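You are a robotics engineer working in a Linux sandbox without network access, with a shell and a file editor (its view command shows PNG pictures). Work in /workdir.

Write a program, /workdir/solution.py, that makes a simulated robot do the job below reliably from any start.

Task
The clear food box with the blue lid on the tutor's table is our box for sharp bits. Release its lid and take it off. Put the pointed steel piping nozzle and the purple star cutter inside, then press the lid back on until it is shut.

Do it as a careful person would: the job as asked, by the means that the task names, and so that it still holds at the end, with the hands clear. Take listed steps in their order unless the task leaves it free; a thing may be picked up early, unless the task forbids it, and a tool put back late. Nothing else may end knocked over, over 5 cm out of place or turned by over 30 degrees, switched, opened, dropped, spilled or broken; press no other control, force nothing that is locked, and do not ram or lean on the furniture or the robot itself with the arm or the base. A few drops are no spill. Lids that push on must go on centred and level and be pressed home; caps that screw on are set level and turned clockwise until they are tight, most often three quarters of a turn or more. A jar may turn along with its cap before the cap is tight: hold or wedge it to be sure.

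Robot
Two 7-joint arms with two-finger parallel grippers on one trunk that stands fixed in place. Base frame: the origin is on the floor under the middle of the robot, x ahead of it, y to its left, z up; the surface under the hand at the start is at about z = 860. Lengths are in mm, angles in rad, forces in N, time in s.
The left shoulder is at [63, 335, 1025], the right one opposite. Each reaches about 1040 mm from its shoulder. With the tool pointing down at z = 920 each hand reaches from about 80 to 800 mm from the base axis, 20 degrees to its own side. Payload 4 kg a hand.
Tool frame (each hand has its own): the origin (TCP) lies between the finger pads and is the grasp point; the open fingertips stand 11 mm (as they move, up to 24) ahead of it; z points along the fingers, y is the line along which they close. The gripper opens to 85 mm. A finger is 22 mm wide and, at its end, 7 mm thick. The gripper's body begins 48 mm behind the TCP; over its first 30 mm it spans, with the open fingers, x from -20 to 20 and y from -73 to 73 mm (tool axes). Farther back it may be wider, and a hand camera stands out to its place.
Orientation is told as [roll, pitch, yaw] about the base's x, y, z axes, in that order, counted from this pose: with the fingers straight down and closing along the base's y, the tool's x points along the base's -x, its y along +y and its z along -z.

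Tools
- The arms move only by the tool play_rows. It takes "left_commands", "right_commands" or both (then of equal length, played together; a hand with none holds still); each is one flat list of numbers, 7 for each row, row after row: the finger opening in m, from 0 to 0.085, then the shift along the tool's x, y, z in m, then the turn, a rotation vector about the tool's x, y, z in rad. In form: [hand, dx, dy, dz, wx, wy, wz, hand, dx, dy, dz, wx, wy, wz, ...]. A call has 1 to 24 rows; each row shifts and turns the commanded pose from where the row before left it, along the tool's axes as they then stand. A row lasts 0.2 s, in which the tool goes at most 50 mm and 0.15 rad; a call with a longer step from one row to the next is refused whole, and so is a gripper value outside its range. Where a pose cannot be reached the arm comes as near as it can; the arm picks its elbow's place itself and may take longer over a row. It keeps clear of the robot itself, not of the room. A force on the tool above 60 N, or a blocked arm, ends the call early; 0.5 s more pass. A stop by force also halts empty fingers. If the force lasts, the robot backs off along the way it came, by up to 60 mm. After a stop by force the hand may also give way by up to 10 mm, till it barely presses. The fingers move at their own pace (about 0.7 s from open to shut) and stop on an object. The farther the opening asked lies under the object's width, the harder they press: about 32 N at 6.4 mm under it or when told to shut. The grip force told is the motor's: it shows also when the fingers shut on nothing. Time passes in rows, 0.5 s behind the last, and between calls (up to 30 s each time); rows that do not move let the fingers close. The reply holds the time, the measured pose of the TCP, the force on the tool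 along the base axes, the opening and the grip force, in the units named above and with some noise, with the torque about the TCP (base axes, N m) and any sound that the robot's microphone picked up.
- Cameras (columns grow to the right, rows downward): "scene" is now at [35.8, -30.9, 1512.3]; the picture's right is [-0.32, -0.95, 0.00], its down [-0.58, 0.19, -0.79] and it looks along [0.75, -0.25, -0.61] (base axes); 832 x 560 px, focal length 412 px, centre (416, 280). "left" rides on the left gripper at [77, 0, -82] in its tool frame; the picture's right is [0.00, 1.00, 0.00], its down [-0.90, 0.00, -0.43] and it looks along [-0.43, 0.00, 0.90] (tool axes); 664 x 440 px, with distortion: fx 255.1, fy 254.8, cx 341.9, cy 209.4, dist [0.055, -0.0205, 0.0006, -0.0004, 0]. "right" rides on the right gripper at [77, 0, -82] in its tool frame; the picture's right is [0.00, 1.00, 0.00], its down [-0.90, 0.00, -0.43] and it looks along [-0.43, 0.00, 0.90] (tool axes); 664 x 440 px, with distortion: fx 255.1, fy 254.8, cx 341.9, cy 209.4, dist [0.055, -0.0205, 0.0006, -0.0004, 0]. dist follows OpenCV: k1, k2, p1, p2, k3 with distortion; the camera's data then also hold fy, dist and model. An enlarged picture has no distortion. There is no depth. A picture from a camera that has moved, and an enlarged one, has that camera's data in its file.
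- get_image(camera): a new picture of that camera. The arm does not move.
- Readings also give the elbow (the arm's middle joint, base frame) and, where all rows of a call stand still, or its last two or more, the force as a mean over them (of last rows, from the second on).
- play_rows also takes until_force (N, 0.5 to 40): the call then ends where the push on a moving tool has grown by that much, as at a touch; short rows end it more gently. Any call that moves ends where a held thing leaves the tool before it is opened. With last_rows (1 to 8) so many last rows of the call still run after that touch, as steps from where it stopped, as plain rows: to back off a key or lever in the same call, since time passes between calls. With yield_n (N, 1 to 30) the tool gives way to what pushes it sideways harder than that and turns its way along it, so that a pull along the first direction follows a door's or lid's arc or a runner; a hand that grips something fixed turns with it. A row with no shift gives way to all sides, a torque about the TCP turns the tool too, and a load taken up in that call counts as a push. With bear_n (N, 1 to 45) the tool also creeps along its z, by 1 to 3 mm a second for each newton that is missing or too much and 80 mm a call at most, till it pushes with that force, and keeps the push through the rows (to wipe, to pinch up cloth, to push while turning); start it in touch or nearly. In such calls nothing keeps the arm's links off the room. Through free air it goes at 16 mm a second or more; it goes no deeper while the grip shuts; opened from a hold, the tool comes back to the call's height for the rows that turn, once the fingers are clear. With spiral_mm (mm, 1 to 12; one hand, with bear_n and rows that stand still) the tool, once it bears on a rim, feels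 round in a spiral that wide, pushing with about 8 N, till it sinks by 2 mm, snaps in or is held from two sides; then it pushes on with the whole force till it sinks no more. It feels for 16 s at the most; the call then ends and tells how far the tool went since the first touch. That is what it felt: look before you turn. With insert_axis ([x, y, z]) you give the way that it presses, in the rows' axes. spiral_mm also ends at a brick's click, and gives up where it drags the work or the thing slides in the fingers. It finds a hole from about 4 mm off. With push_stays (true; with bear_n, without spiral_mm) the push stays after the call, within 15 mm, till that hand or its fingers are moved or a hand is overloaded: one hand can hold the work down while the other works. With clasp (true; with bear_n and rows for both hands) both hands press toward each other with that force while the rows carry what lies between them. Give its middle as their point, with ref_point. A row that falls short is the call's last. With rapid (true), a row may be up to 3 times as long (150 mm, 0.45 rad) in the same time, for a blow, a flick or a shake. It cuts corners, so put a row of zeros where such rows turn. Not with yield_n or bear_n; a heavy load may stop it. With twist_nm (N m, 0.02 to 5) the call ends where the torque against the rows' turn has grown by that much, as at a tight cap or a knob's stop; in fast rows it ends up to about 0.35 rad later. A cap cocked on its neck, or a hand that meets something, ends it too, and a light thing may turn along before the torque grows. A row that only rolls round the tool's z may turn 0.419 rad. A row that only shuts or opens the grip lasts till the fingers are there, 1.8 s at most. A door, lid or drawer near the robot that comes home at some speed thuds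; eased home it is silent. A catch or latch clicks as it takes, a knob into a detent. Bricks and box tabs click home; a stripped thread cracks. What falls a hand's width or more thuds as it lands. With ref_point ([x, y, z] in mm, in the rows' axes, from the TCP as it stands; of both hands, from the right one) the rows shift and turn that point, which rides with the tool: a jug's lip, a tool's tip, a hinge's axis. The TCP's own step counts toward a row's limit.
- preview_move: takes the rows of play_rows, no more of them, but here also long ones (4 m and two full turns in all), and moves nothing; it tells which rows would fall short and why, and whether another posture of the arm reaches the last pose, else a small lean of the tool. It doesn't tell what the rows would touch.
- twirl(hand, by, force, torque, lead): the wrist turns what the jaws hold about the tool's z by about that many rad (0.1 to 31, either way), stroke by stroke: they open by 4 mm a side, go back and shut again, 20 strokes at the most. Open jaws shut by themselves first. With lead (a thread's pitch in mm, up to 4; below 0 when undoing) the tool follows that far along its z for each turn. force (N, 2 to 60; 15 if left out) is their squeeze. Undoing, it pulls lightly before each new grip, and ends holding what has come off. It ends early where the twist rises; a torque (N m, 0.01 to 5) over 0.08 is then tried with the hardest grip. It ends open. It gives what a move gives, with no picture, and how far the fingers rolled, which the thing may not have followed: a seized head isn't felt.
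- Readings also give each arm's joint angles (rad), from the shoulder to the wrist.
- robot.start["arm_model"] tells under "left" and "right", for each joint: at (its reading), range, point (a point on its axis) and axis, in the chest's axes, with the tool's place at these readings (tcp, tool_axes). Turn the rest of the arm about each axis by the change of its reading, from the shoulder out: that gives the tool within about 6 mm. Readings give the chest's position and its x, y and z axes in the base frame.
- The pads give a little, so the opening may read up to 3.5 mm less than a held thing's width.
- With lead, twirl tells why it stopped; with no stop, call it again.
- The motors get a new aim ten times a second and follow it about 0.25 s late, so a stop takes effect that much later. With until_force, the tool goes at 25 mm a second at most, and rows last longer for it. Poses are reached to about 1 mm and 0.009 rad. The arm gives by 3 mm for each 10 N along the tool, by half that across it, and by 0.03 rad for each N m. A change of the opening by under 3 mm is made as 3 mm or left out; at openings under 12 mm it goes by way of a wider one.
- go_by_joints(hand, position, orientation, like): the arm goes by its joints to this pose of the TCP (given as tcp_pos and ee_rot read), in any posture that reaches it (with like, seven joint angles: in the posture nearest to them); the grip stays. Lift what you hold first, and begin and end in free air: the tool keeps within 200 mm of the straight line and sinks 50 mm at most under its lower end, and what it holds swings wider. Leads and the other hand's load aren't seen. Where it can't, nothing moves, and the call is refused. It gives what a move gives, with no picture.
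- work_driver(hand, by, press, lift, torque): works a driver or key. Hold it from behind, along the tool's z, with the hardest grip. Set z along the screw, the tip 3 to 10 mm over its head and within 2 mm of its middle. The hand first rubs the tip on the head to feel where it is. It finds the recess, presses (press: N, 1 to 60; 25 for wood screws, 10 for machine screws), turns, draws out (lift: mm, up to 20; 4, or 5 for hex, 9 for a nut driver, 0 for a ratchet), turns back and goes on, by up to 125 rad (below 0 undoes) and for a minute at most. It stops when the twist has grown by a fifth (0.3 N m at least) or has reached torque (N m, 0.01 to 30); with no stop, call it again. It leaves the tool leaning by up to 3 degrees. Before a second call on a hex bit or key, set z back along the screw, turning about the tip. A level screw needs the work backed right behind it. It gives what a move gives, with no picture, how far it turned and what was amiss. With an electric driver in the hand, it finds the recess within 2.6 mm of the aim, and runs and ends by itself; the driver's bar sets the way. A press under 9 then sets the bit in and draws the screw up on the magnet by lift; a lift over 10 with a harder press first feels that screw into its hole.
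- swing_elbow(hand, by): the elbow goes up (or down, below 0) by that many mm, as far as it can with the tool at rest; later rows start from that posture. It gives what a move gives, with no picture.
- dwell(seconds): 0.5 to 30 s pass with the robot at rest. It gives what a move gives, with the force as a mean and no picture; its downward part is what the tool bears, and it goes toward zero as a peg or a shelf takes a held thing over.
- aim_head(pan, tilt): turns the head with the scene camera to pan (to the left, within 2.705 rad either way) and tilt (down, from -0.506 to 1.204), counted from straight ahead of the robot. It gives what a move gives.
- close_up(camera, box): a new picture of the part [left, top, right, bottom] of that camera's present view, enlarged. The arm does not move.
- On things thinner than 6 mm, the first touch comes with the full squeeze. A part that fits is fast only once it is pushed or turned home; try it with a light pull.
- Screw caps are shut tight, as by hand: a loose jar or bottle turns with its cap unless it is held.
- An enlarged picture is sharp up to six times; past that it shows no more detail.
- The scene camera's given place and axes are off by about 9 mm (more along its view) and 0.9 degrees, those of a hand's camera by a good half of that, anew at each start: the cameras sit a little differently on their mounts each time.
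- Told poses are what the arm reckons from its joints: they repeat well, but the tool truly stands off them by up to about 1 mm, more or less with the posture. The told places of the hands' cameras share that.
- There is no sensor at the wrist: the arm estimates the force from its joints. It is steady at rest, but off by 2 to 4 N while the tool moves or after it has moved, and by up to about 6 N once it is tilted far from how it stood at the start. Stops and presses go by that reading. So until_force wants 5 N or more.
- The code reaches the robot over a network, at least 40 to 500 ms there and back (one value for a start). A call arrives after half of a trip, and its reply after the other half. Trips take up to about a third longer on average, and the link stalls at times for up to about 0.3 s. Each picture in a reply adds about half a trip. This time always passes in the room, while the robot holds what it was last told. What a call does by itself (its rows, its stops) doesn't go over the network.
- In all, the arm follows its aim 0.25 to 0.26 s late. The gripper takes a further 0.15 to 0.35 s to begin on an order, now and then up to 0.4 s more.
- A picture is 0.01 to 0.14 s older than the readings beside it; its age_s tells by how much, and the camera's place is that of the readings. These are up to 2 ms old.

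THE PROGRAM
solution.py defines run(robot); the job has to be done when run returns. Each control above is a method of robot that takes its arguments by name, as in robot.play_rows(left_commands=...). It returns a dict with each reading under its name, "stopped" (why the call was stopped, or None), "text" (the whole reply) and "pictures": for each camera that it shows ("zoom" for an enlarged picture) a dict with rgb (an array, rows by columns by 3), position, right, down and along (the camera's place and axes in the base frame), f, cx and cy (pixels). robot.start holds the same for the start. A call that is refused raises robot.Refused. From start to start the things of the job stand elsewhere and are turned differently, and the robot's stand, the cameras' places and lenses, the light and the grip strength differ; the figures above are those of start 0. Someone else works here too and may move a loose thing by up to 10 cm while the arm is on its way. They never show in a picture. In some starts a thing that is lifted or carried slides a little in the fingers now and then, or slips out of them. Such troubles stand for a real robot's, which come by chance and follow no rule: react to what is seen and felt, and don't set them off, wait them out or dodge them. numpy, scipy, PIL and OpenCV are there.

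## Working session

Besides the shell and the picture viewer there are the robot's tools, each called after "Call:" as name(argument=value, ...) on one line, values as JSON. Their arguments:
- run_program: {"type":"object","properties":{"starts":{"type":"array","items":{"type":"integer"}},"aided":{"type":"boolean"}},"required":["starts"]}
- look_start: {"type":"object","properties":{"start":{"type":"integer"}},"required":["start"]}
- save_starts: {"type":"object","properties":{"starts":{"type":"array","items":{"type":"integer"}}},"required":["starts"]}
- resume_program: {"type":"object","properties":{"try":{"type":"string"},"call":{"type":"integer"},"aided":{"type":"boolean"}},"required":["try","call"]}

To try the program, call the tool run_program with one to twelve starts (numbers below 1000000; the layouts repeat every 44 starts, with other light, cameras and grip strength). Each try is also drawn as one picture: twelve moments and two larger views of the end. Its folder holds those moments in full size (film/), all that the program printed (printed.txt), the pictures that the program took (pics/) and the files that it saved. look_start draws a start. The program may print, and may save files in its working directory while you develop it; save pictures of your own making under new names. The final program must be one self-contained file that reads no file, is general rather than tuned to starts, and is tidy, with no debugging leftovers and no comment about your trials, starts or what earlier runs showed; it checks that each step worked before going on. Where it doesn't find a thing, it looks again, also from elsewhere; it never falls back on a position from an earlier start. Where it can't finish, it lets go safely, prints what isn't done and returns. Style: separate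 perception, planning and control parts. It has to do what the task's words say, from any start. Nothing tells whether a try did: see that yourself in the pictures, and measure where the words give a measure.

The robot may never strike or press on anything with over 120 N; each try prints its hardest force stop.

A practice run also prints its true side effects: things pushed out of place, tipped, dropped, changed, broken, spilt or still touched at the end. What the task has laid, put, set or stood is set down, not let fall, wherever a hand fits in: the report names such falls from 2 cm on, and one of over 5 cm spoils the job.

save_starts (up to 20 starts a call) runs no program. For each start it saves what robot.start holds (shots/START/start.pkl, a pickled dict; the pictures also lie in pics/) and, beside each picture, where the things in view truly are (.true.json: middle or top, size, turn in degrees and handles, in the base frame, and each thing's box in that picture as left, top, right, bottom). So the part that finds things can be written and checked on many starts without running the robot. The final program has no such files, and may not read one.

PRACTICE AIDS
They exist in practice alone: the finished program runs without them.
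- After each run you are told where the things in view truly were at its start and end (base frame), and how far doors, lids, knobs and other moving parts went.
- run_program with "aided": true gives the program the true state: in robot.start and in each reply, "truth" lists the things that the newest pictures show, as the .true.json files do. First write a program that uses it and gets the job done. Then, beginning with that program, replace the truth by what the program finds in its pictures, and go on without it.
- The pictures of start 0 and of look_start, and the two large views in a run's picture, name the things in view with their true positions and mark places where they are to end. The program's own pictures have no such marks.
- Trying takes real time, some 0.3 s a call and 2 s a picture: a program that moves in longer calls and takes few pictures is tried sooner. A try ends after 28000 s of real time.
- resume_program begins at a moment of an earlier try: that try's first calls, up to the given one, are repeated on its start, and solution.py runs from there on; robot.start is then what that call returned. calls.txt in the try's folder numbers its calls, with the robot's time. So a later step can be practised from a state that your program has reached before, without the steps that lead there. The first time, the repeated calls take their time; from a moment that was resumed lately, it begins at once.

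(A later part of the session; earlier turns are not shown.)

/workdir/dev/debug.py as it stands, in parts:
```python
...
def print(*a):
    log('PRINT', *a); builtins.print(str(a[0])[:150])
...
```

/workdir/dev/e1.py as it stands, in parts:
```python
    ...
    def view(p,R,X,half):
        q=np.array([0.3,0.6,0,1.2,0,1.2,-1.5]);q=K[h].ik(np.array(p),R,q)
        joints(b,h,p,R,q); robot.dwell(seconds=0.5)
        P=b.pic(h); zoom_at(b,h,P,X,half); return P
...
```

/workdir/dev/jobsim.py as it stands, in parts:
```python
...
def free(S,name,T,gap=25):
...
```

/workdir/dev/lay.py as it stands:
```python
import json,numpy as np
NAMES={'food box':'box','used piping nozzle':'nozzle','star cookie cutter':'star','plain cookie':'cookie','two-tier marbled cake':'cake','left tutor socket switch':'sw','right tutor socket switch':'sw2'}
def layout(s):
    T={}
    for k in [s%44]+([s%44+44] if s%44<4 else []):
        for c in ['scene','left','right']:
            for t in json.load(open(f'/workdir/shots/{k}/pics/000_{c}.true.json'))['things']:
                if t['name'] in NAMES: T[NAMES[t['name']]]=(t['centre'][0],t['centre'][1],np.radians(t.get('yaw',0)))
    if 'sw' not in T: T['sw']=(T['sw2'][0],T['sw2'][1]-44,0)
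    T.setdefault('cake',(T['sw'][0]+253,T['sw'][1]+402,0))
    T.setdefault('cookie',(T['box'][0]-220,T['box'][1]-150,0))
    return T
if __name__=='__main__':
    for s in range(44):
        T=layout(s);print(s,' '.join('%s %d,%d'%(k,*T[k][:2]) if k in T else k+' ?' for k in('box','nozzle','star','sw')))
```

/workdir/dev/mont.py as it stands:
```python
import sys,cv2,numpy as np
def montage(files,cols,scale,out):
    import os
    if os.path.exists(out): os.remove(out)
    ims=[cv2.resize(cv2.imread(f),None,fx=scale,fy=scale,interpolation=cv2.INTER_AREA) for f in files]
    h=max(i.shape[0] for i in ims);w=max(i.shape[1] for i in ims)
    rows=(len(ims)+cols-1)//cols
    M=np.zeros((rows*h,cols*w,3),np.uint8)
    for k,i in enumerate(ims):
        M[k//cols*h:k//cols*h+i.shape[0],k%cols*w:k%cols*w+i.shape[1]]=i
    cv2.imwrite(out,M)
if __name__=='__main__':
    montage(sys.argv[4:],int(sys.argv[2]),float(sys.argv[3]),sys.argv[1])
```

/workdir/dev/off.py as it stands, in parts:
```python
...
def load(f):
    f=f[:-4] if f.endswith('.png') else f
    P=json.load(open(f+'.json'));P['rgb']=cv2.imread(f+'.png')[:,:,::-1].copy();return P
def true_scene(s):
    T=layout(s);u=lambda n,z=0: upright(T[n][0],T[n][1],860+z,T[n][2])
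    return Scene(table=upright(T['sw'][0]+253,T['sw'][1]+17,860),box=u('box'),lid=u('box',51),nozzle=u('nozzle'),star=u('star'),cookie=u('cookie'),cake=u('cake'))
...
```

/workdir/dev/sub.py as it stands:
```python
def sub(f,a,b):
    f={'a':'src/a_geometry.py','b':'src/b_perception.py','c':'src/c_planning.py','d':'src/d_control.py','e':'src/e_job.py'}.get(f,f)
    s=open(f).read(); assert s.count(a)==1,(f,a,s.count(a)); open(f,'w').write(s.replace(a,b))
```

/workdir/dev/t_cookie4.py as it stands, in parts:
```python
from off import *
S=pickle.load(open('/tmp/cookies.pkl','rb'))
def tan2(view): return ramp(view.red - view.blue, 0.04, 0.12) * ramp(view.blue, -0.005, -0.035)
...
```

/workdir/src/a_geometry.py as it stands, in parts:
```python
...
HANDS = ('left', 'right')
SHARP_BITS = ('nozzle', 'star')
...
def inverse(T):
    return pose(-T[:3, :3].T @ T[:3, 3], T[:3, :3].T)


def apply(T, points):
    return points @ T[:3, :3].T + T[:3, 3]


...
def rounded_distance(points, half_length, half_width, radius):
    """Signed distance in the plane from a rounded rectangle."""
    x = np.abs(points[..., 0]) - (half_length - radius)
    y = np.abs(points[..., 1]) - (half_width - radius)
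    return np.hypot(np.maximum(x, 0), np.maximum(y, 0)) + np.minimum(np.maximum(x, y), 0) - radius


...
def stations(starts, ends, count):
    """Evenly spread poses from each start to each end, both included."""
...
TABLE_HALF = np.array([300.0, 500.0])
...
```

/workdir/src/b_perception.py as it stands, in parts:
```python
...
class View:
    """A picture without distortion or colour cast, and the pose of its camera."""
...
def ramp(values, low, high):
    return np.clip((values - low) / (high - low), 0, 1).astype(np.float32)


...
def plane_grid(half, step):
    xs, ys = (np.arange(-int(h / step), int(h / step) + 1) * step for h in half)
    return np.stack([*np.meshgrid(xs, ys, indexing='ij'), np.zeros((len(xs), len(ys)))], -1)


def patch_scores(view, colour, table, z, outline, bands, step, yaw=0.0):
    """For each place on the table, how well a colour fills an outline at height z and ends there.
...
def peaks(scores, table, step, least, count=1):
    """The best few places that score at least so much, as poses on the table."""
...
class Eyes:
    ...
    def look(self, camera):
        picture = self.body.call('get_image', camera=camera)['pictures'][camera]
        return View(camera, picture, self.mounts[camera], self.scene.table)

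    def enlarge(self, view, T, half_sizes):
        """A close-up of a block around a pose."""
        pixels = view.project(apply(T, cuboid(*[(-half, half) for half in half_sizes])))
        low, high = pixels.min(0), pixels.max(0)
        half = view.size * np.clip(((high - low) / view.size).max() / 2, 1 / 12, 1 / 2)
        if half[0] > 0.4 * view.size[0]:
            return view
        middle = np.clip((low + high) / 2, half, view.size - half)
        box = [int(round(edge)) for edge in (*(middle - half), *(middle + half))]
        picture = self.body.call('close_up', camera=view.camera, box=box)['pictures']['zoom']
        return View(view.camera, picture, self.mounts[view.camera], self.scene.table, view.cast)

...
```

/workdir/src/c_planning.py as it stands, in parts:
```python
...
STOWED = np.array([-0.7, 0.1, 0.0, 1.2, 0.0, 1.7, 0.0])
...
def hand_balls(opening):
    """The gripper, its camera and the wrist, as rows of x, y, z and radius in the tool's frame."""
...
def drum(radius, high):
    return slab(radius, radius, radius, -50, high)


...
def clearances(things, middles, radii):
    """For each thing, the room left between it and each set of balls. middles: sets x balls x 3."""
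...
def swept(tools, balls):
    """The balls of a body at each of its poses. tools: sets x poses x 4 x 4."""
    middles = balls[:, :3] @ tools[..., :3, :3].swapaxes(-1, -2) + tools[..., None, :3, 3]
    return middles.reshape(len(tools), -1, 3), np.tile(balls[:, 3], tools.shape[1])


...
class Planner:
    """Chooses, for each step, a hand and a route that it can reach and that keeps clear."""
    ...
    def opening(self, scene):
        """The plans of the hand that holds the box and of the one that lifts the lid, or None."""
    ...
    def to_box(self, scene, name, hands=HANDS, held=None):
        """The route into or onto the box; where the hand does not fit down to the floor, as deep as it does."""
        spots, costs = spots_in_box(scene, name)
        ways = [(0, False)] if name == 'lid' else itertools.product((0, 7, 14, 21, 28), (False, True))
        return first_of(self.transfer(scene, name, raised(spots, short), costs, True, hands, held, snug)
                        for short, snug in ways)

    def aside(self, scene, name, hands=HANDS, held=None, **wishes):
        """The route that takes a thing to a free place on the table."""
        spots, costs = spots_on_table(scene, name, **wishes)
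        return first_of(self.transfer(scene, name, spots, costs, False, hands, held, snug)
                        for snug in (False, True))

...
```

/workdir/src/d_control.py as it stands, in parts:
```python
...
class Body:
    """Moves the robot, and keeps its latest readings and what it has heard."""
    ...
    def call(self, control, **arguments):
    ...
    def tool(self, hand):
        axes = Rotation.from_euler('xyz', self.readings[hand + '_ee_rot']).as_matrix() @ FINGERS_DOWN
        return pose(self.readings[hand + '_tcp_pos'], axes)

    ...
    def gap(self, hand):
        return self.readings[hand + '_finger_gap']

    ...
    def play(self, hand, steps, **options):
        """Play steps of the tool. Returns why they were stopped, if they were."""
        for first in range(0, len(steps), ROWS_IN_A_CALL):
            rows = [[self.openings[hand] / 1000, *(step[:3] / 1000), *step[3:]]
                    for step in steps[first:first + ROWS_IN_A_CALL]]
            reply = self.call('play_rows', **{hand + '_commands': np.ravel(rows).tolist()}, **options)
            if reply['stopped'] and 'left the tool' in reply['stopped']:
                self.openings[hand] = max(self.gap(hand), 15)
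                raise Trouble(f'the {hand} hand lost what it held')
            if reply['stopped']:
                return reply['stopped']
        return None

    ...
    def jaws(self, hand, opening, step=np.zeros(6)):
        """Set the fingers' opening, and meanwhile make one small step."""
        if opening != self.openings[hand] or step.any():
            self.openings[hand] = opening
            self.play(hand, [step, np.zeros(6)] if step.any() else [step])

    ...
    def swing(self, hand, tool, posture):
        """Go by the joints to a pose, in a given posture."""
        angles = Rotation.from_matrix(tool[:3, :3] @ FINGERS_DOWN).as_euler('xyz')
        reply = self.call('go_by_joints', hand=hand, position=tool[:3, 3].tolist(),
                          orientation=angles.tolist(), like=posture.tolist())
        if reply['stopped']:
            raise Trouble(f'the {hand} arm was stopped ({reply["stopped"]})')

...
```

View /tmp/m.png

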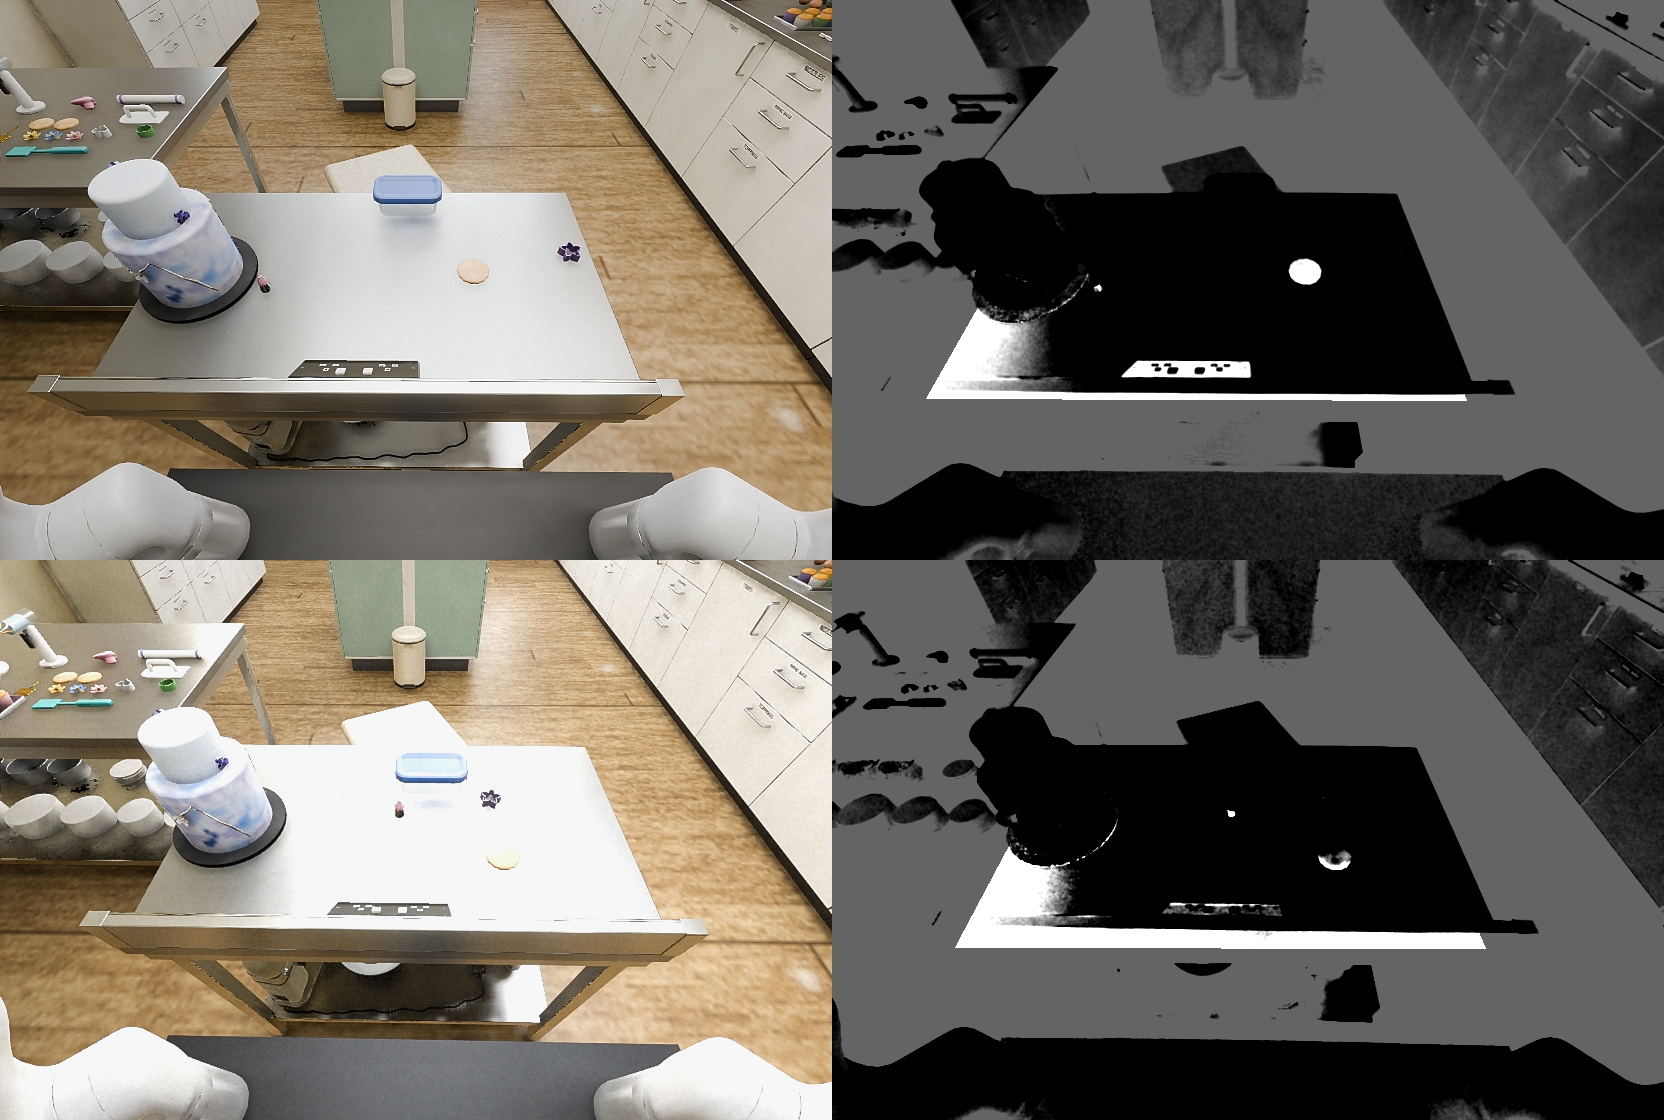

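```bash
cd /workdir && cat > /tmp/ed.py <<'EOF'
from sub import sub
sub('b','''def patch_scores(view, colour, table, z, outline, bands, step, yaw=0.0):''','''def patch_scores(view, colour, table, z, outline, bands, step, yaw=0.0, strictness=1.0):''')
sub('b','''    bands are two ranges of distance from the outline: the one to be filled and the one to be free.
''','''    bands are two ranges of distance from the outline: the one to be filled and the one to be free.
    strictness is how much the second counts against the first.
''')
sub('b','''(inside / inside.sum() - outside / outside.sum())''','''(inside / inside.sum() - strictness * outside / outside.sum())''')
EOF
./py /tmp/ed.py; cat > dev/t_cookie5.py <<'EOF'
from off import *
S=pickle.load(open('/tmp/cookies.pkl','rb'))
V=[View('scene',load(r['file']),r['mount'],r['table']) for r in S]
cols={'old':tan_colour,'new':lambda view: ramp(view.red - view.blue, 0.04, 0.12) * ramp(view.blue, -0.005, -0.035),
 'mid':lambda view: ramp(view.red - view.blue, 0.05, 0.15) * ramp(view.blue, -0.01, -0.04)}
for name,col in cols.items():
  for k in (2,3):
    H=[];E=[]
    for r,v in zip(S,V):
        table=r['table']
        sc=patch_scores(v, col(v), table, 6, (35,) * 3, [(-35, -4), (6, 16)], 2.0,strictness=k)
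        g=apply(table,plane_grid(TABLE_HALF+100,2.0)); near=np.linalg.norm(g[...,:2]-r['truth'],axis=-1)<70
        H.append((sc[near].max(),sc[~near].max()))
        if r['cal']: E.append(np.linalg.norm(peaks(sc,table,2.0,0.01)[0][:2,3]-r['truth']))
    H=np.array(H); print(name,k,np.sort(H[:,0])[:5],np.sort(H[:,1])[-5:],np.sort(H[:,0]-H[:,1])[:3],np.percentile(E,[50,90,100]))
EOF
./py dev/t_cookie5.py
```

```text
old 2 [0.24 0.41 0.5  0.58 0.6 ] [0.36 0.37 0.37 0.39 0.41] [0.11 0.11 0.26] [ 7.28 11.28 16.21]
old 3 [0.24 0.41 0.5  0.58 0.6 ] [0.3  0.31 0.31 0.31 0.31] [0.15 0.16 0.31] [ 7.07 11.05 14.19]
new 2 [0.44 0.77 0.79 0.8  0.84] [0.42 0.43 0.45 0.46 0.48] [0.33 0.39 0.4 ] [ 3.97  7.41 11.18]
new 3 [0.44 0.68 0.7  0.76 0.76] [0.34 0.34 0.36 0.37 0.4 ] [0.34 0.38 0.44] [ 3.96  7.41 10.23]
mid 2 [0.35 0.63 0.78 0.78 0.79] [0.41 0.42 0.42 0.43 0.45] [0.25 0.26 0.4 ] [ 5.39  9.83 13.38]
mid 3 [0.35 0.63 0.78 0.78 0.79] [0.34 0.34 0.35 0.37 0.38] [0.25 0.33 0.47] [ 5.09  9.5  12.22]
```

```bash
cd /workdir && cat > /tmp/ed.py <<'EOF'
from sub import sub
sub('b','''ramp(view.red - view.blue, 0.07, 0.2) * ramp(view.blue, -0.02, -0.06)''','''ramp(view.red - view.blue, 0.04, 0.12) * ramp(view.blue, -0.005, -0.035)''')
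sub('b','''[(-35, -4), (6, 16)], 2.0)
    return next(iter(peaks(scores, table, 2.0, 0.45)), None)''','''[(-35, -4), (6, 16)], 2.0, strictness=3)
    return next(iter(peaks(scores, table, 2.0, 0.42)), None)''')
EOF
./py /tmp/ed.py; ls -t dev | head -60 | tr '\n' ' '; grep -l "range(44)" dev/*.py
```

```text
t_cookie5.py t_cookie4.py t_cookie3.py cookie_set.py t_cookie2.py t_cookie.py t_icing081.py reg.py t_cast2.py t_cast.py t_icing_stats.py lying_set.py rigsum.py seatrig.py seatmc.py debug.py seatchaos.py icing_set.py jobsim.py state.py seats.py chaos.py shoves.py inhand.py regshow.py pics_of.py sub.py off.py plansim.py lay.py mont.py e2.py e1.py base.py meas.py list.py dev/lay.py
dev/plansim.py
```

```bash
cd /workdir && cat dev/plansim.py; cat dev/jobsim.py | head -120
```

```text
exec(open('/workdir/dev/off.py').read())
def desc(p):
    if p is None: return 'NONE'
    T=p.poses[min(2,len(p.poses)-1)];return '%s c%.1f dip%.2f'%(p.hand[0].upper(),p.cost,np.arcsin(-T[2,2]))
def sim(s):
    st=pickle.load(open(f'/workdir/shots/{s}/start.pkl','rb'));S=true_scene(s)
    Q={h:STOWED.copy() for h in HANDS};P=Planner(st,lambda h:Q[h]);out=[];t0=time.time()
    def go(p,sc,oa=None,k=-1):
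        if p is None: return
        w=P.way(p.hand,p.postures[0],85,sc,oa)
        if w is None or len(w)>1: out.append('<way %s>'%(w and len(w)))
        Q[p.hand]=p.postures[k]
    def stow(h,sc):
        w=P.way(h,STOWED,85,sc)
        if w is None or len(w)>1: out.append('<stow %s>'%(w and len(w)))
        Q[h]=STOWED.copy()
    for h in HANDS:
        p=P.views(S,S.lid[:3,3]+[0,0,10],130,(-1.1,0,1.1),(h,));out.append('v '+desc(p));go(p,S);stow(h,S)
    pair=P.opening(S)
    if pair is None:
        for names in (['nozzle'],['star'],['nozzle','star']):
            pair=P.opening(replace(S,**{n:None for n in names}))
            if pair: break
        else: return out+['NO OPEN']
        free=np.vstack([swept(p.poses[None],hand_balls(85))[0][0] for p in pair])
        for n in names:
            p=P.transfer(S,n,*spots_on_table(S,n,np.radians(np.arange(0,360,45)),free));out.append('ASIDE '+n+' '+desc(p))
            if p is None: return out
            go(p,S);setattr(S,n,p.spot);stow(p.hand,S)
        pair=P.opening(S)
        if pair is None: return out+['NO OPEN2']
    hold,pinch=pair;out.append('hold '+desc(hold)+' %.2f'%(yaw_of(hold.spot)-np.pi/2));out.append('pinch '+desc(pinch)+' q7=%.1f'%pinch.postures[2,6])
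    go(hold,S,k=0);S.box=hold.spot;S.lid=raised(S.box,51);go(pinch,S,P.arm_balls(hold.hand,hold.postures[-1]));stow(hold.hand,S)
    S.lid=raised(S.lid,35);side=turn() if pinch.choice<2 else turn(z=np.pi);S.lid=S.lid@side
    p=P.transfer(S,'lid',*spots_on_table(S,'lid',yaw_of(S.lid)+np.arange(-3,4)*0.35),hands=(pinch.hand,),held=side@pinch.grip)
    out.append('park '+desc(p))
    if p is None: return out
    out.append(str((p.spot-S.box)[:2,3].round()));S.lid=p.spot;Q[p.hand]=STOWED.copy()
    for n in ('nozzle','star','lid'):
        p=P.transfer(S,n,*spots_in_box(S,n),to_box=True);out.append(n[:3]+' '+desc(p)+(str((inverse(S.box)@p.spot)[:2,3].round()) if p else ''))
        if p is None: continue
        go(p,S);setattr(S,n,p.spot)
        if n!='lid':
            out.append('w%.0f'%clearances([obstacles(S)['walls']],*swept(p.poses[None,5:6],hand_balls(grips_for(n,S).release)))[0,0])
            stow(p.hand,S)
    p=P.press(S);out.append('press '+desc(p));out.append('%.0fs'%(time.time()-t0));return out
if __name__=='__main__':
    for s in (map(int,sys.argv[1:]) if sys.argv[1:] else range(44)): print(s,' '.join(sim(s)),flush=True)
"""jobsim.py first count: the job's logic and planning on random layouts, with ideal motion and sight"""
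from off import *
import multiprocessing as mp, io, contextlib, traceback
class FakeBody(Body):
    def __init__(s,st):
        s.openings=dict.fromkeys(HANDS,85.0); s.gaps=dict(s.openings); s.sounds=[]; s.arms={h:Arm(st,h) for h in HANDS}
        s.q={h:np.array(st[h+'_joint angles']) for h in HANDS}; s.width=21
    def call(s,*a,**k): pass
    def tool(s,h): return s.arms[h].forward(s.q[h][None])[0][0]
    def posture(s,h): return s.q[h].copy()
    def gap(s,h): return s.gaps[h]
    def move(s,h,goal,pace=0,exactly=False):
        q=s.q[h][None]
        for g in stations(s.tool(h)[None],goal[None],6)[0][1:]: q,ok=s.arms[h].track(q,g[None],5)
        s.q[h]=q[0]
        if s.gaps[h]==21: s.sounds.append('pop')
        if not ok[0] or (q[0]<s.arms[h].range[:,0]).any() or (q[0]>s.arms[h].range[:,1]).any(): raise Trouble('fell short')
    def feel(s,h,goal,pace=0,force=0): s.move(h,goal); return s.gaps[h]==0
    def jaws(s,h,o,step=None): s.gaps[h]=o or (21 if s.openings[h]==40 else 0); s.openings[h]=o
    def grip(s,h,w,l): s.openings[h]=0; s.gaps[h]=w
    def swing(s,h,tool,q): s.q[h]=q.copy()
    def drag(s,h,way): s.move(h,shift(*way)@s.tool(h))
    def press(s,h,f): s.sounds.append('snap')
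class FakeEyes:
    def look(s,c): return c
def free(S,name,T,gap=25):
    R=dict(box=None,lid=None,nozzle=12,star=27,cookie=35,cake=122)
    def pts(n,T): return apply(T,rounded_outline(85,49,29,0) if R[n] is None else rounded_outline(*[R[n]]*3,0))
    def dist(n,T,p): return rounded_distance(apply(inverse(T),p),*((85,49,29) if R[n] is None else [R[n]]*3))
    p=pts(name,T); l=apply(inverse(S.table),p)
    if l[:,0].min()<-195 or l[:,0].max()>296 or np.abs(l[:,1]).max()>502: return False
    for n in R:
        o=getattr(S,n)
        if n==name or o is None or {n,name}=={'box','lid'} and S.lid[2,3]>900: continue
        if min(dist(n,o,p).min(),dist(name,T,pts(n,o)).min())<gap: return False
    return True
def random_scene(r):
    T=true_scene(int(r.integers(44)))
    if r.random()<0.3: return T
    for n,lo,hi in (('nozzle',(-140,-290),(265,235)),('star',(-170,-476),(270,-60))):
        while True:
            P=upright(*(T.table[:2,3]+r.uniform(lo,hi)),860,r.uniform(0,6.3))
            if free(T,n,P,20) and P[0,3]<850 and np.hypot(P[0,3],P[1,3])<890: break
        setattr(T,n,P)
    return T
class Sim(Job):
    def __init__(s,seed):
        s.r=r=np.random.default_rng(seed); st=pickle.load(open('/workdir/shots/%d/start.pkl'%(seed%44),'rb'))
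        class R: start=st
        Job.__init__(s,R); s.body=FakeBody(st); s.eyes=FakeEyes(); s.planner.posture_of=s.body.posture; s.tracker.body=s.body; s.tracker.locate=s.locate; s.tracker.lid_in_hand=s.lid_in_hand
        vars(s.scene).update(vars(random_scene(r))); s.first=replace(s.scene); s.notes=[]
        s.mover=r.choice(['nozzle','star','box','box','lid','shut','shut'])
    def shove(s,name):
        S=s.scene; T=getattr(S,name)
        for _ in range(200):
            a=s.r.uniform(0,6.3); d=s.r.uniform(50,100); D=shift(d*np.cos(a),d*np.sin(a))
            inside=[n for n in s.scene.boxed if name=='box']
            if free(replace(S,**dict.fromkeys(inside)),name,D@T) and np.hypot(*(D@T)[:2,3])<870: break
        else: return
        for n in [name]+inside+['lid']*bool(name=='box' and S.lid[2,3]>900): setattr(S,n,D@getattr(S,n))
        s.notes.append('[%s moved %s]'%(name,D[:2,3].round())); s.mover=None
    def measure_cameras(s,outlook):
        for h in HANDS:
            p=s.planner.views(s.scene,s.scene.lid[:3,3]+10*UP,[(150,-1.1),(150,1.1),(75,1.1),(75,-1.1)],[h],outlook)
            for t in s.begin(p).poses[:4]: s.body.move(h,t)
        s.tracker.unmeasured=[]; s.stow()
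    def survey(s,names=()): pass
    def locate(s,name,view):
        if s.mover=='shut' and name=='lid' and s.tracker.lid_shut and s.body.gaps[other_hand(view)]!=77: s.shove('box')
        elif s.mover==name and not s.tracker.lid_shut and (name!='lid' or lid_is_parked(s.scene)) and name not in s.scene.boxed and (name!='box' or s.r.random()<0.4): s.shove(name)
        return True
    def lid_in_hand(s,h,g): return g
    def seat_lid(s,hand,seat,held):
        for T in hooking(seat)[2:]@held: s.body.move(hand,T)
        s.scene.box=levelled(seat@shift(y=8),0); s.body.jaws(hand,LID_JAWS); s.leave_lid(hand,seat@shift(y=8))
for _n in 'set_aside park_lid slide'.split():
    if hasattr(Job,_n):
        def _g(s,*a,_n=_n,**k): s.notes.append(_n+str([x for x in a if isinstance(x,str)] or '')); return getattr(Job,_n)(s,*a,**k)
        setattr(Sim,_n,_g)
ATTEMPTS=12
def one(seed):
    t=time.time(); j=Sim(seed); out=io.StringIO()
    with contextlib.redirect_stdout(out):
        try: j.work()
        except Exception: print(traceback.format_exc().replace("\n"," ")[-400:])
    S=j.first; rel=lambda T:(T[:2,3]).round().astype(int).tolist()
    return seed,not j.undone(),'table %s box %s nozzle %s star %s'%tuple(map(rel,(S.table,S.box,S.nozzle,S.star))),list(dict.fromkeys(j.notes)),list(dict.fromkeys(out.getvalue().split('\n')))[:-1],j.undone(),round(time.time()-t)
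if __name__=='__main__':
    seeds=range(int(sys.argv[1]),int(sys.argv[1])+int(sys.argv[2])) if sys.argv[1]!='-' else list(map(int,sys.argv[2:]))
    with mp.Pool(2) as P:
        for r in P.imap(one,seeds): print(*r,flush=True)
```

```bash
cd /workdir && cat > dev/parksim.py <<'EOF'
from off import *
import multiprocessing as mp
def room(S,p,ks,opening):
    tools=np.concatenate([stations(p.poses[k][None],p.poses[k+1][None],6) for k in ks],1)
    return clearances([(S.cookie,[drum(35,8)],0)],*swept(tools,hand_balls(opening)))[0,0]
def sim(s):
    st=pickle.load(open(f'/workdir/shots/{s}/start.pkl','rb'));S=true_scene(s)
    Q={h:STOWED.copy() for h in HANDS};P=Planner(st,lambda h:Q[h]);out=[]
    pair=P.opening(S)
    if pair is None:
        for n in SHARP_BITS:
            if P.opening(replace(S,**{n:None})):
                free=np.vstack([swept(p.poses[None],hand_balls(85))[0][0] for p in P.opening(replace(S,**{n:None}))])
                setattr(S,n,P.aside(S,n,keep_free=free).spot); pair=P.opening(S); out.append('aside'); break
    if pair is None: return s,'no open'
    hold,pinch=pair; out.append('open %.0f'%min(room(S,hold,[0,1],85),room(S,pinch,[0,1],40)))
    Q[pinch.hand]=pinch.postures[-1]; S.lid=pinch.poses[-1]@inverse(pinch.grip)
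    p=P.aside(S,'lid',[pinch.hand],pinch.grip); Q[pinch.hand]=STOWED.copy()
    if p is None: return s,out+['NO PARK']
    S.lid=p.spot; out.append('park %s c%.1f hand %.0f lid %.0f'%((p.spot-S.box)[:2,3].round(),p.cost,room(S,p,[4,5],22),rounded_distance(apply(inverse(S.lid),S.cookie[:3,3]),85,49,29)-35))
    for n in ('nozzle','star','lid'):
        p=P.to_box(S,n); out.append(n[:3]+(' NONE' if p is None else ' c%.1f %.0f'%(p.cost,room(S,p,[0,1],p.opening))))
        if p: setattr(S,n,p.spot); S.boxed|={n}-{'lid'}
    return s,' | '.join(out)
if __name__=='__main__':
    with mp.Pool(2) as P:
        for r in P.imap(sim,range(44)): print(*r,flush=True)
EOF
time ./py dev/parksim.py > /tmp/park_old.txt; cat /tmp/park_old.txt
```

```text
0 aside | open 110 | park [  70. -195.] c2.0 hand 76 lid 206 | noz c2.9 227 | sta c3.7 80 | lid c2.4 56
1 open 110 | park [  70. -197.] c2.0 hand 77 lid 206 | noz c3.6 338 | sta c4.5 123 | lid c2.4 56
2 open 110 | park [   0. -218.] c2.0 hand 34 lid 136 | noz c1.8 248 | sta c5.2 199 | lid c2.5 30
3 open 110 | park [-105.  182.] c1.8 hand 115 lid 244 | noz c3.3 412 | sta c2.7 50 | lid c2.5 115
4 open 110 | park [  0. 208.] c1.8 hand 241 lid 298 | noz c1.9 292 | sta c2.3 66 | lid c2.2 241
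5 open 110 | park [  4. 210.] c1.9 hand 187 lid 311 | noz c3.2 170 | sta c5.6 81 | lid c2.2 187
6 open 110 | park [   0. -223.] c2.0 hand 37 lid 137 | noz c1.9 373 | sta c3.5 168 | lid c2.4 33
7 open 110 | park [-103.  175.] c1.8 hand 110 lid 238 | noz c2.4 236 | sta c4.0 94 | lid c2.3 109
8 aside | open 110 | park [  70. -341.] c3.0 hand 153 lid 238 | noz c1.7 155 | sta c3.9 103 | lid c2.7 151
9 open 110 | park [   0. -210.] c1.8 hand 28 lid 136 | noz c2.3 228 | sta c4.1 78 | lid c2.2 25
10 open 110 | park [  35. -333.] c2.7 hand 101 lid 220 | noz c1.4 235 | sta c3.3 130 | lid c2.5 77
11 open 110 | park [ -35. -201.] c2.0 hand 58 lid 83 | noz c2.1 360 | sta c5.6 261 | lid c2.5 57
12 open 110 | park [-35. 222.] c1.8 hand 198 lid 299 | noz c2.1 293 | sta c2.3 81 | lid c2.2 198
13 open 110 | park [-11. 210.] c1.9 hand 187 lid 302 | noz c3.5 308 | sta c4.9 115 | lid c2.1 186
14 open 110 | park [   0. -214.] c1.9 hand 31 lid 136 | noz c1.9 167 | sta c3.5 87 | lid c2.5 27
15 open 110 | park [-35. 200.] c1.8 hand 179 lid 281 | noz c3.2 469 | sta c2.6 102 | lid c2.2 178
16 open 110 | park [-85. 245.] c2.1 hand 151 lid 326 | noz c4.9 221 | sta c4.5 67 | lid c2.1 140
17 open 110 | park [-83. 210.] c1.8 hand 188 lid 266 | noz c4.6 139 | sta c8.2 127 | lid c2.0 222
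18 open 110 | park [-166.   70.] c1.7 hand 58 lid 116 | noz c3.7 354 | sta c4.8 191 | lid c2.6 58
19 open 110 | park [-35. 220.] c1.8 hand 196 lid 298 | noz c2.4 117 | sta c2.5 114 | lid c2.2 196
20 aside | open 110 | park [ 87. 210.] c2.2 hand 266 lid 354 | noz c1.5 211 | sta c3.1 227 | lid c3.5 298
21 open 110 | park [-35. 217.] c1.8 hand 194 lid 295 | noz c1.3 144 | sta c3.3 259 | lid c2.2 193
22 open 110 | park [  17. -210.] c2.0 hand 40 lid 153 | noz c1.3 441 | sta c2.9 81 | lid c3.6 33
23 open 110 | park [-70. 207.] c1.9 hand 185 lid 269 | noz c2.5 427 | sta c2.3 162 | lid c2.4 185
24 open 110 | park [ -67. -210.] c2.2 hand 55 lid 52 | noz c1.6 203 | sta c4.4 234 | lid c2.4 55
25 open 110 | park [  70. -207.] c2.7 hand 74 lid 208 | noz c1.4 326 | sta c2.3 54 | lid c2.4 57
26 open 110 | park [ 110. -175.] c2.0 hand 99 lid 246 | noz c1.3 303 | sta c2.3 158 | lid c2.8 78
27 open 110 | park [-105.  247.] c2.1 hand 167 lid 303 | noz c2.3 280 | sta c2.6 101 | lid c2.5 166
28 open 110 | park [-70. 193.] c1.7 hand 173 lid 257 | noz c1.3 409 | sta c3.3 249 | lid c2.4 173
29 open 110 | park [-70. 199.] c1.9 hand 127 lid 275 | noz c2.3 474 | sta c3.4 115 | lid c2.4 126
30 open 110 | park [  -1. -210.] c1.8 hand 28 lid 135 | noz c1.4 312 | sta c2.4 207 | lid c2.6 24
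31 open 110 | park [-35. 204.] c1.7 hand 182 lid 284 | noz c1.3 363 | sta c2.7 56 | lid c2.2 182
32 aside | open 110 | park [ 70. 198.] c2.1 hand 250 lid 334 | noz c2.6 30 | sta c4.3 175 | lid c2.6 248
33 open 110 | park [ 35. 257.] c2.2 hand 294 lid 358 | noz c1.2 282 | sta c3.5 259 | lid c2.4 294
34 open 110 | park [  35. -210.] c2.0 hand 52 lid 171 | noz c1.6 163 | sta c3.6 106 | lid c2.7 42
35 aside | open 110 | park [ 70. 197.] c2.0 hand 249 lid 333 | noz c1.2 311 | sta c2.3 43 | lid c2.3 247
36 open 110 | park [-167.   35.] c1.4 hand 61 lid 72 | noz c4.8 309 | sta c7.6 135 | lid c2.0 61
37 open 110 | park [   0. -256.] c2.2 hand 34 lid 159 | noz c2.6 319 | sta c4.6 275 | lid c2.5 26
38 open 110 | park [  2. 210.] c2.2 hand 187 lid 310 | noz c2.2 252 | sta c4.2 199 | lid c2.2 187
39 open 110 | park [-70. 235.] c1.9 hand 211 lid 295 | noz c1.8 299 | sta c2.3 45 | lid c2.4 210
40 open 110 | park [  0. 200.] c1.9 hand 178 lid 301 | noz c1.4 302 | sta c2.4 214 | lid c2.3 178
41 aside | open 110 | park [ -35. -233.] c2.0 hand 31 lid 103 | noz c2.0 216 | sta c6.6 255 | lid c2.5 31
42 open 110 | park [-17. 210.] c1.7 hand 186 lid 299 | noz c3.4 249 | sta c5.7 64 | lid c2.0 186
43 no open
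real	1m46.237s
user	3m18.196s
sys	0m7.884s
```

```bash
cd /workdir && R=runs/082_start5008; tr '\n' ';' < $R/calls.txt | sed 's/go_by_joints/J/g;s/play_rows/P/g;s/get_image/I/g;s/close_up/Z/g;s/ s / /g' | cut -c1400-; echo; ls $R/pics/*.png | sed 's#.*/##' | sort -n | tail -n +50| tr '\n' ' '
```

```text
130 226.6 I;131 226.9 Z;132 227.9 P;133 230.6 P;134 232.4 P;135 234.2 P;136 238.2 P;137 241.6 J;138 241.8 I;139 242.5 Z;140 242.8 Z;141 243.5 Z;142 244.7 Z;143 247.4 P;144 250.2 J;145 253.0 J;146 253.2 I;147 253.5 Z;148 255.1 P;149 255.3 I;150 255.6 Z;151 256.7 P;152 259.3 P;153 261.0 P;154 264.4 P;155 265.5 P;156 268.4 J;157 271.1 J;158 271.2 I;159 272.0 Z;160 272.3 Z;161 272.9 Z;162 274.1 Z;163 276.7 P;164 279.5 J;165 282.2 J;166 282.4 I;167 282.7 Z;168 284.6 P;169 284.7 I;170 285.0 Z;171 286.1 P;172 288.9 P;173 291.2 P;174 293.1 P;175 295.8 P;176 295.9 I;177 296.6 Z;178 298.5 P;179 299.3 P;180 302.8 P;181 305.3 P;182 306.7 P;183 311.0 P;184 311.2 I;185 311.7 Z;186 312.8 Z;187 315.6 J;188 318.0 J;189 318.1 I;190 318.9 Z;191 319.2 Z;192 319.8 Z;193 322.2 P;194 324.7 J;195 327.0 J;196 327.2 I;197 327.8 Z;198 330.5 P;199 333.3 J;200 336.1 J;201 336.2 I;202 336.8 Z;203 338.8 P;204 339.7 P;205 341.0 P;206 344.4 P;207 345.7 P;208 346.9 P;209 347.1 I;210 349.1 P;211 352.6 P;212 353.9 P;213 356.6 J;214 359.5 J;215 359.7 I;216 360.4 Z;217 360.7 Z;218 361.4 Z;219 364.6 P;220 367.2 J;221 370.3 J;222 370.5 I;223 371.1 Z;224 374.7 P;225 377.6 J;226 380.4 J;227 380.6 I;228 381.2 Z;229 383.2 P;230 384.1 P;231 385.3 P;232 388.8 P;233 390.3 P;234 391.5 P;235 391.7 I;236 393.6 P;237 396.2 P;238 398.9 P;239 400.2 P;240 402.8 P;241 408.7 P;242 410.2 P;243 411.8 P;244 415.3 P;245 416.5 P;246 419.7 J;247 422.8 J;248 422.9 I;249 423.6 Z;250 423.9 Z;251 424.5 Z;252 427.6 P;253 430.4 J;254 433.6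 J;255 433.8 I;256 434.3 Z;257 437.8 P;258 441.6 J;259 445.5 J;260 445.6 I;261 446.2 Z;262 448.2 P;263 449.1 P;264 450.4 P;265 453.8 P;266 455.1 P;267 456.4 P;268 456.5 I;269 458.4 P;270 461.1 P;271 461.2 I;272 462.7 P;273 463.5 P;274 465.9 P;275 467.9 P;276 470.0 P;277 470.2 I;278 475.8 P;279 477.3 P;280 477.4 I;281 478.5 P;282 479.5 P;283 480.8 P;284 482.9 P;285 484.7 P;286 488.1 J;287 491.4 J;288 494.9 J;289 495.1 I;290 495.8 Z;291 498.1 P;292 501.0 J;293 503.2 J;294 503.3 I;295 503.9 Z;296 506.4 P;297 508.3 P;298 513.4 P;299 514.8 P;300 516.7 P;301 518.9 J;302 521.3 J;303 521.5 I;304 522.1 Z;

146_zoom.png 147_zoom.png 148_zoom.png 149_zoom.png 152_right.png 153_zoom.png 156_right.png 157_zoom.png 165_scene.png 166_zoom.png 167_zoom.png 168_zoom.png 169_zoom.png 173_left.png 174_zoom.png 177_left.png 178_zoom.png 187_scene.png 188_zoom.png 189_zoom.png 190_zoom.png 191_zoom.png 195_left.png 196_zoom.png 198_left.png 199_zoom.png 206_left.png 207_zoom.png 215_left.png 216_zoom.png 217_zoom.png 220_scene.png 221_zoom.png 222_zoom.png 223_zoom.png 227_left.png 228_zoom.png 233_left.png 234_zoom.png 241_left.png 248_scene.png 249_zoom.png 250_zoom.png 251_zoom.png 255_right.png 256_zoom.png 261_right.png 262_zoom.png 269_right.png 283_scene.png 284_zoom.png 285_zoom.png 286_zoom.png 290_right.png 291_zoom.png 296_right.png 297_zoom.png 304_right.png 307_right.png 314_right.png 317_right.png 327_scene.png 328_zoom.png 332_left.png 333_zoom.png 342_scene.png 343_zoom.png 
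```

```bash
cd /workdir && P=runs/082_start5008/pics; ./py dev/mont.py /tmp/m.png 4 0.6 $P/168_zoom.png $P/174_zoom.png $P/177_left.png $P/178_zoom.png $P/190_zoom.png $P/196_zoom.png $P/198_left.png $P/199_zoom.png $P/241_left.png $P/248_scene.png $P/269_right.png $P/283_scene.png
```

```text
(no output)
```

View /tmp/m.png

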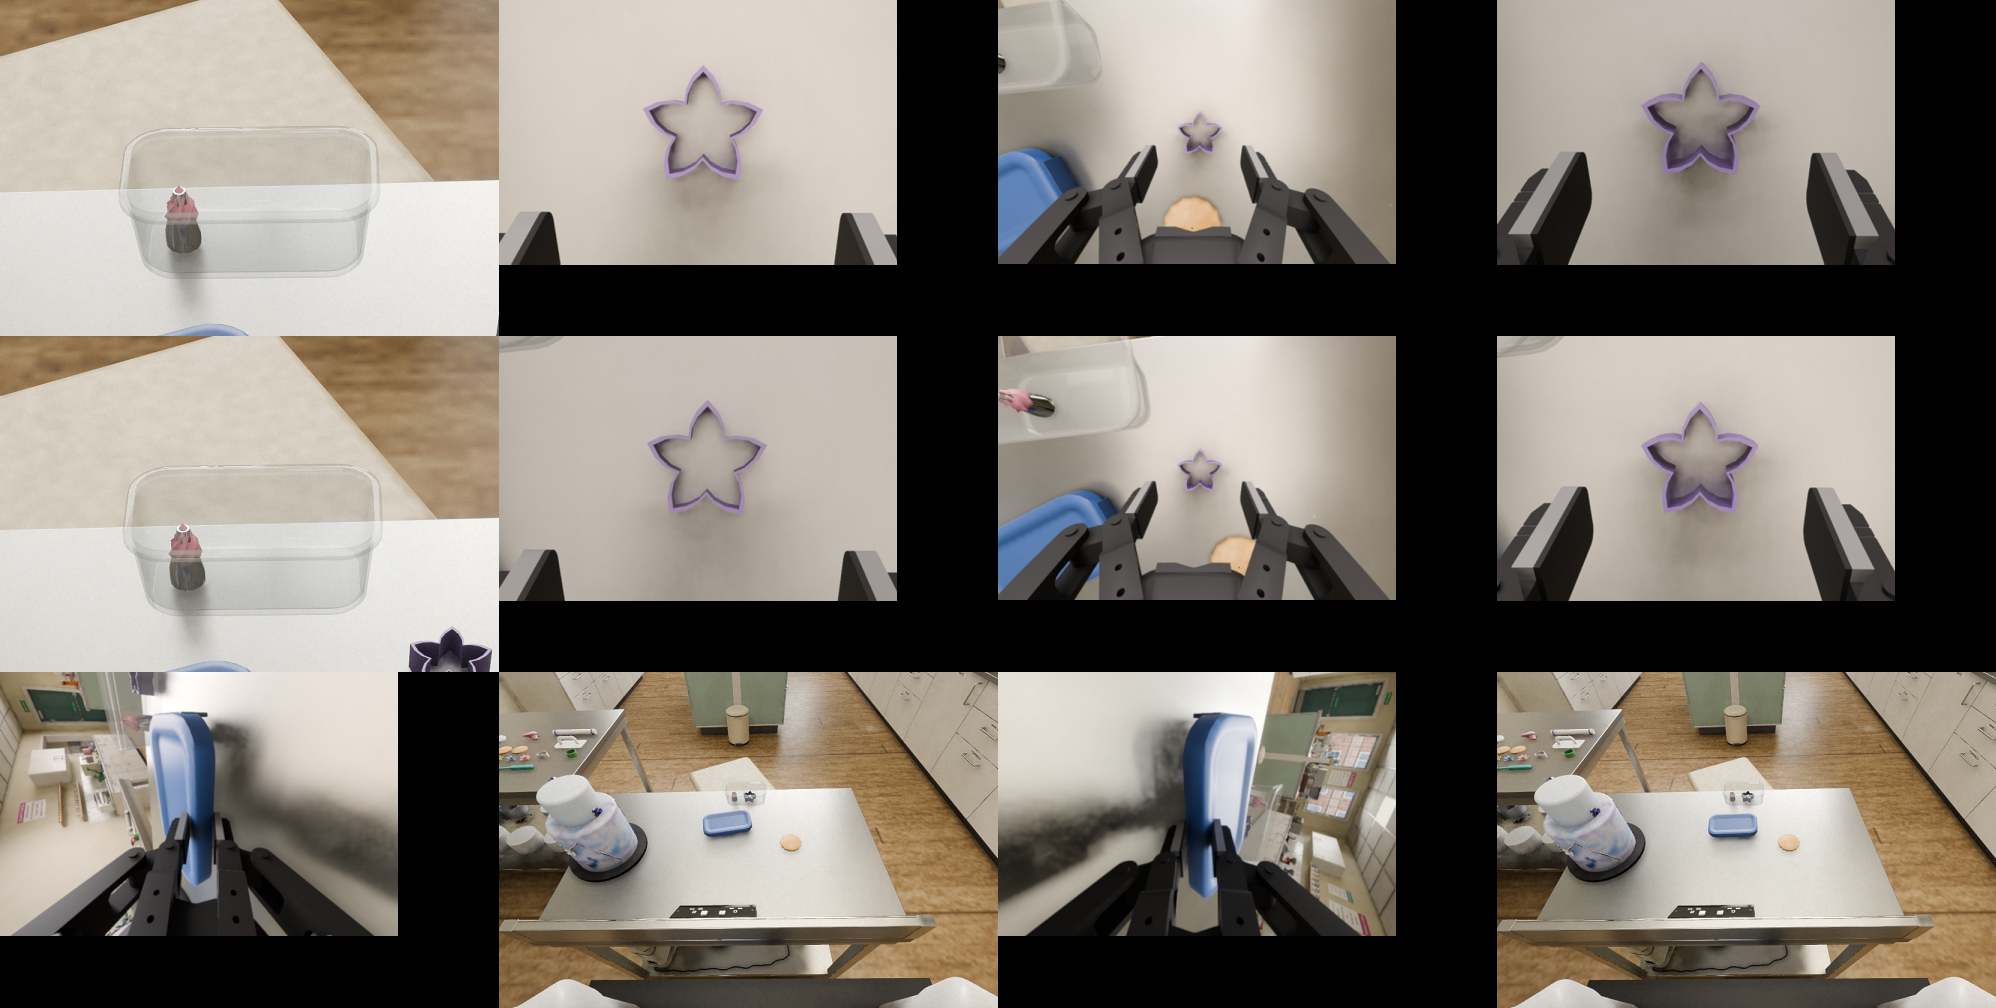

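```bash
cd /workdir && cat build.sh; cat > /tmp/x.py <<'EOF'
def run(robot):
    b = Body(robot); b.openings['left'] = 70
    print(b.tool('left'), b.gap('left'))
    b.call('get_image', camera='left')
    for o in (58, 51, 46, 0):
        b.jaws('left', o); print(o, b.gap('left'), b.readings['left_grasp_force'], b.readings['text'][-200:])
        b.call('get_image', camera='left')
EOF
./build.sh /tmp/x.py
```

```text
#!/bin/bash
cd /workdir
cat src/[a-z]_*.py > solution.py
[ "$1" = final ] || cat dev/debug.py "$@" >> solution.py
python -m py_compile solution.py
```

Call:
resume_program(try="082_start5008", call=152)

```text
start 5008: the program ran to its end; ended at 266 s after 9 calls; force stops 0; side effects: cutter is still touched; picture: runs/083_start5008/film.png
truly, at the start (base frame, mm): food box middle [762.0, 30.0, 890.0], turned 90.0 degrees; used piping nozzle middle [493.0, 332.0, 881.0], turned -79.0 degrees; star cookie cutter middle [594.0, -349.0, 870.0], turned -73.0 degrees; right tutor socket switch middle [272.0, 127.0, 931.0], turned to -7.0 degrees (shut -7.0, open 7.0); left tutor socket switch middle [272.0, 83.0, 931.0], turned to -7.0 degrees (shut -7.0, open 7.0); plain cookie middle [542.0, -120.0, 864.0], turned 90.0 degrees; two-tier marbled cake middle [525.0, 485.0, 991.0], turned 90.0 degrees; lid middle [762.0, 30.0, 919.0], turned 90.0 degrees
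truly, at the end (base frame, mm): food box middle [764.0, 32.0, 890.0], turned 89.0 degrees; star cookie cutter middle [658.0, -112.0, 885.0], turned 179.0 degrees; plain cookie middle [542.0, -120.0, 864.0], turned 90.0 degrees; lid middle [598.0, 101.0, 878.0], turned 109.0 degrees
truly, parts that move: right tutor socket switch turns from -7 (shut) to 7 (open) degrees: -7 at the start, -7 to -7 on the way, -7 at the end; left tutor socket switch turns from -7 (shut) to 7 (open) degrees: -7 at the start, -7 to -7 on the way, -7 at the end
[[   0.9   -0.1    0.3  662.2]
 [  -0.1   -1.    -0.  -144. ]
 [   0.3   -0.    -0.9  896.2]
 [   0.     0.     0.     1. ]]
58
51
46
0
```

```bash
cd /workdir && cat runs/083_start5008/printed.txt runs/083_start5008/log.txt | tail -30; ./py dev/mont.py /tmp/m.png 3 0.9 $(ls runs/083_start5008/pics/*_left.png | tail -6)
```

```text
 [   0.     0.     0.     1. ]]
58
51
46
0
   0.0 PRINT [[   0.9   -0.1    0.3  662.2]
 [  -0.1   -1.    -0.  -144. ]
 [   0.3   -0.    -0.9  896.2]
 [   0.     0.     0.     1. ]] 71.2
 260.9    #2 play l 1  [661.6, -145.5, 893.2] [-0.007, 0.356, 3.016] F [-1.2, 1.1, 6.6] M [-0.06, -0.07, 0.1] gap 59.6  
 260.9 PRINT 58 59.6 0.4 ft joints allow a turn about the tool's z of: [4.014, -2.618]
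chest position: [0.1, -0.0, 1024.8]
chest axes: [[1.0, 0.0, 0.0001], [0.0, 1.0, 0.0], [-0.0001, 0.0, 1.0]]
head pan, tilt: [-0.002, 0.881]
 262.4    #4 play l 1  [661.9, -145.6, 892.8] [-0.005, 0.351, 3.014] F [-0.5, 0.6, 6.0] M [-0.17, -0.06, 0.02] gap 52.8  
 262.4 PRINT 51 52.8 0.0 ft joints allow a turn about the tool's z of: [4.014, -2.618]
chest position: [0.1, -0.0, 1024.8]
chest axes: [[1.0, 0.0, 0.0001], [0.0, 1.0, 0.0], [-0.0001, 0.0, 1.0]]
head pan, tilt: [-0.002, 0.881]
 263.9    #6 play l 1  [661.8, -146.0, 892.9] [-0.004, 0.356, 3.014] F [0.1, -0.2, 4.7] M [-0.1, -0.11, -0.01] gap 46.4  
 263.9 PRINT 46 46.4 0.1 ft joints allow a turn about the tool's z of: [4.014, -2.618]
chest position: [0.1, -0.0, 1024.8]
chest axes: [[1.0, 0.0, 0.0001], [0.0, 1.0, 0.0], [-0.0001, 0.0, 1.0]]
head pan, tilt: [-0.002, 0.881]
 265.6    #8 play l 1  [661.3, -143.7, 889.1] [-0.003, 0.349, 3.021] F [-1.6, 0.7, 1.1] M [-0.05, -0.3, 0.19] gap 0.0  
 265.6 PRINT 0 0.0 29.4 4.0]
left joints allow a turn about the tool's z of: [4.014, -2.618]
chest position: [0.2, -0.0, 1024.8]
chest axes: [[1.0, 0.0, 0.0], [0.0, 1.0, 0.0], [0.0, 0.0, 1.0]]
head pan, tilt: [-0.002, 0.881]
```

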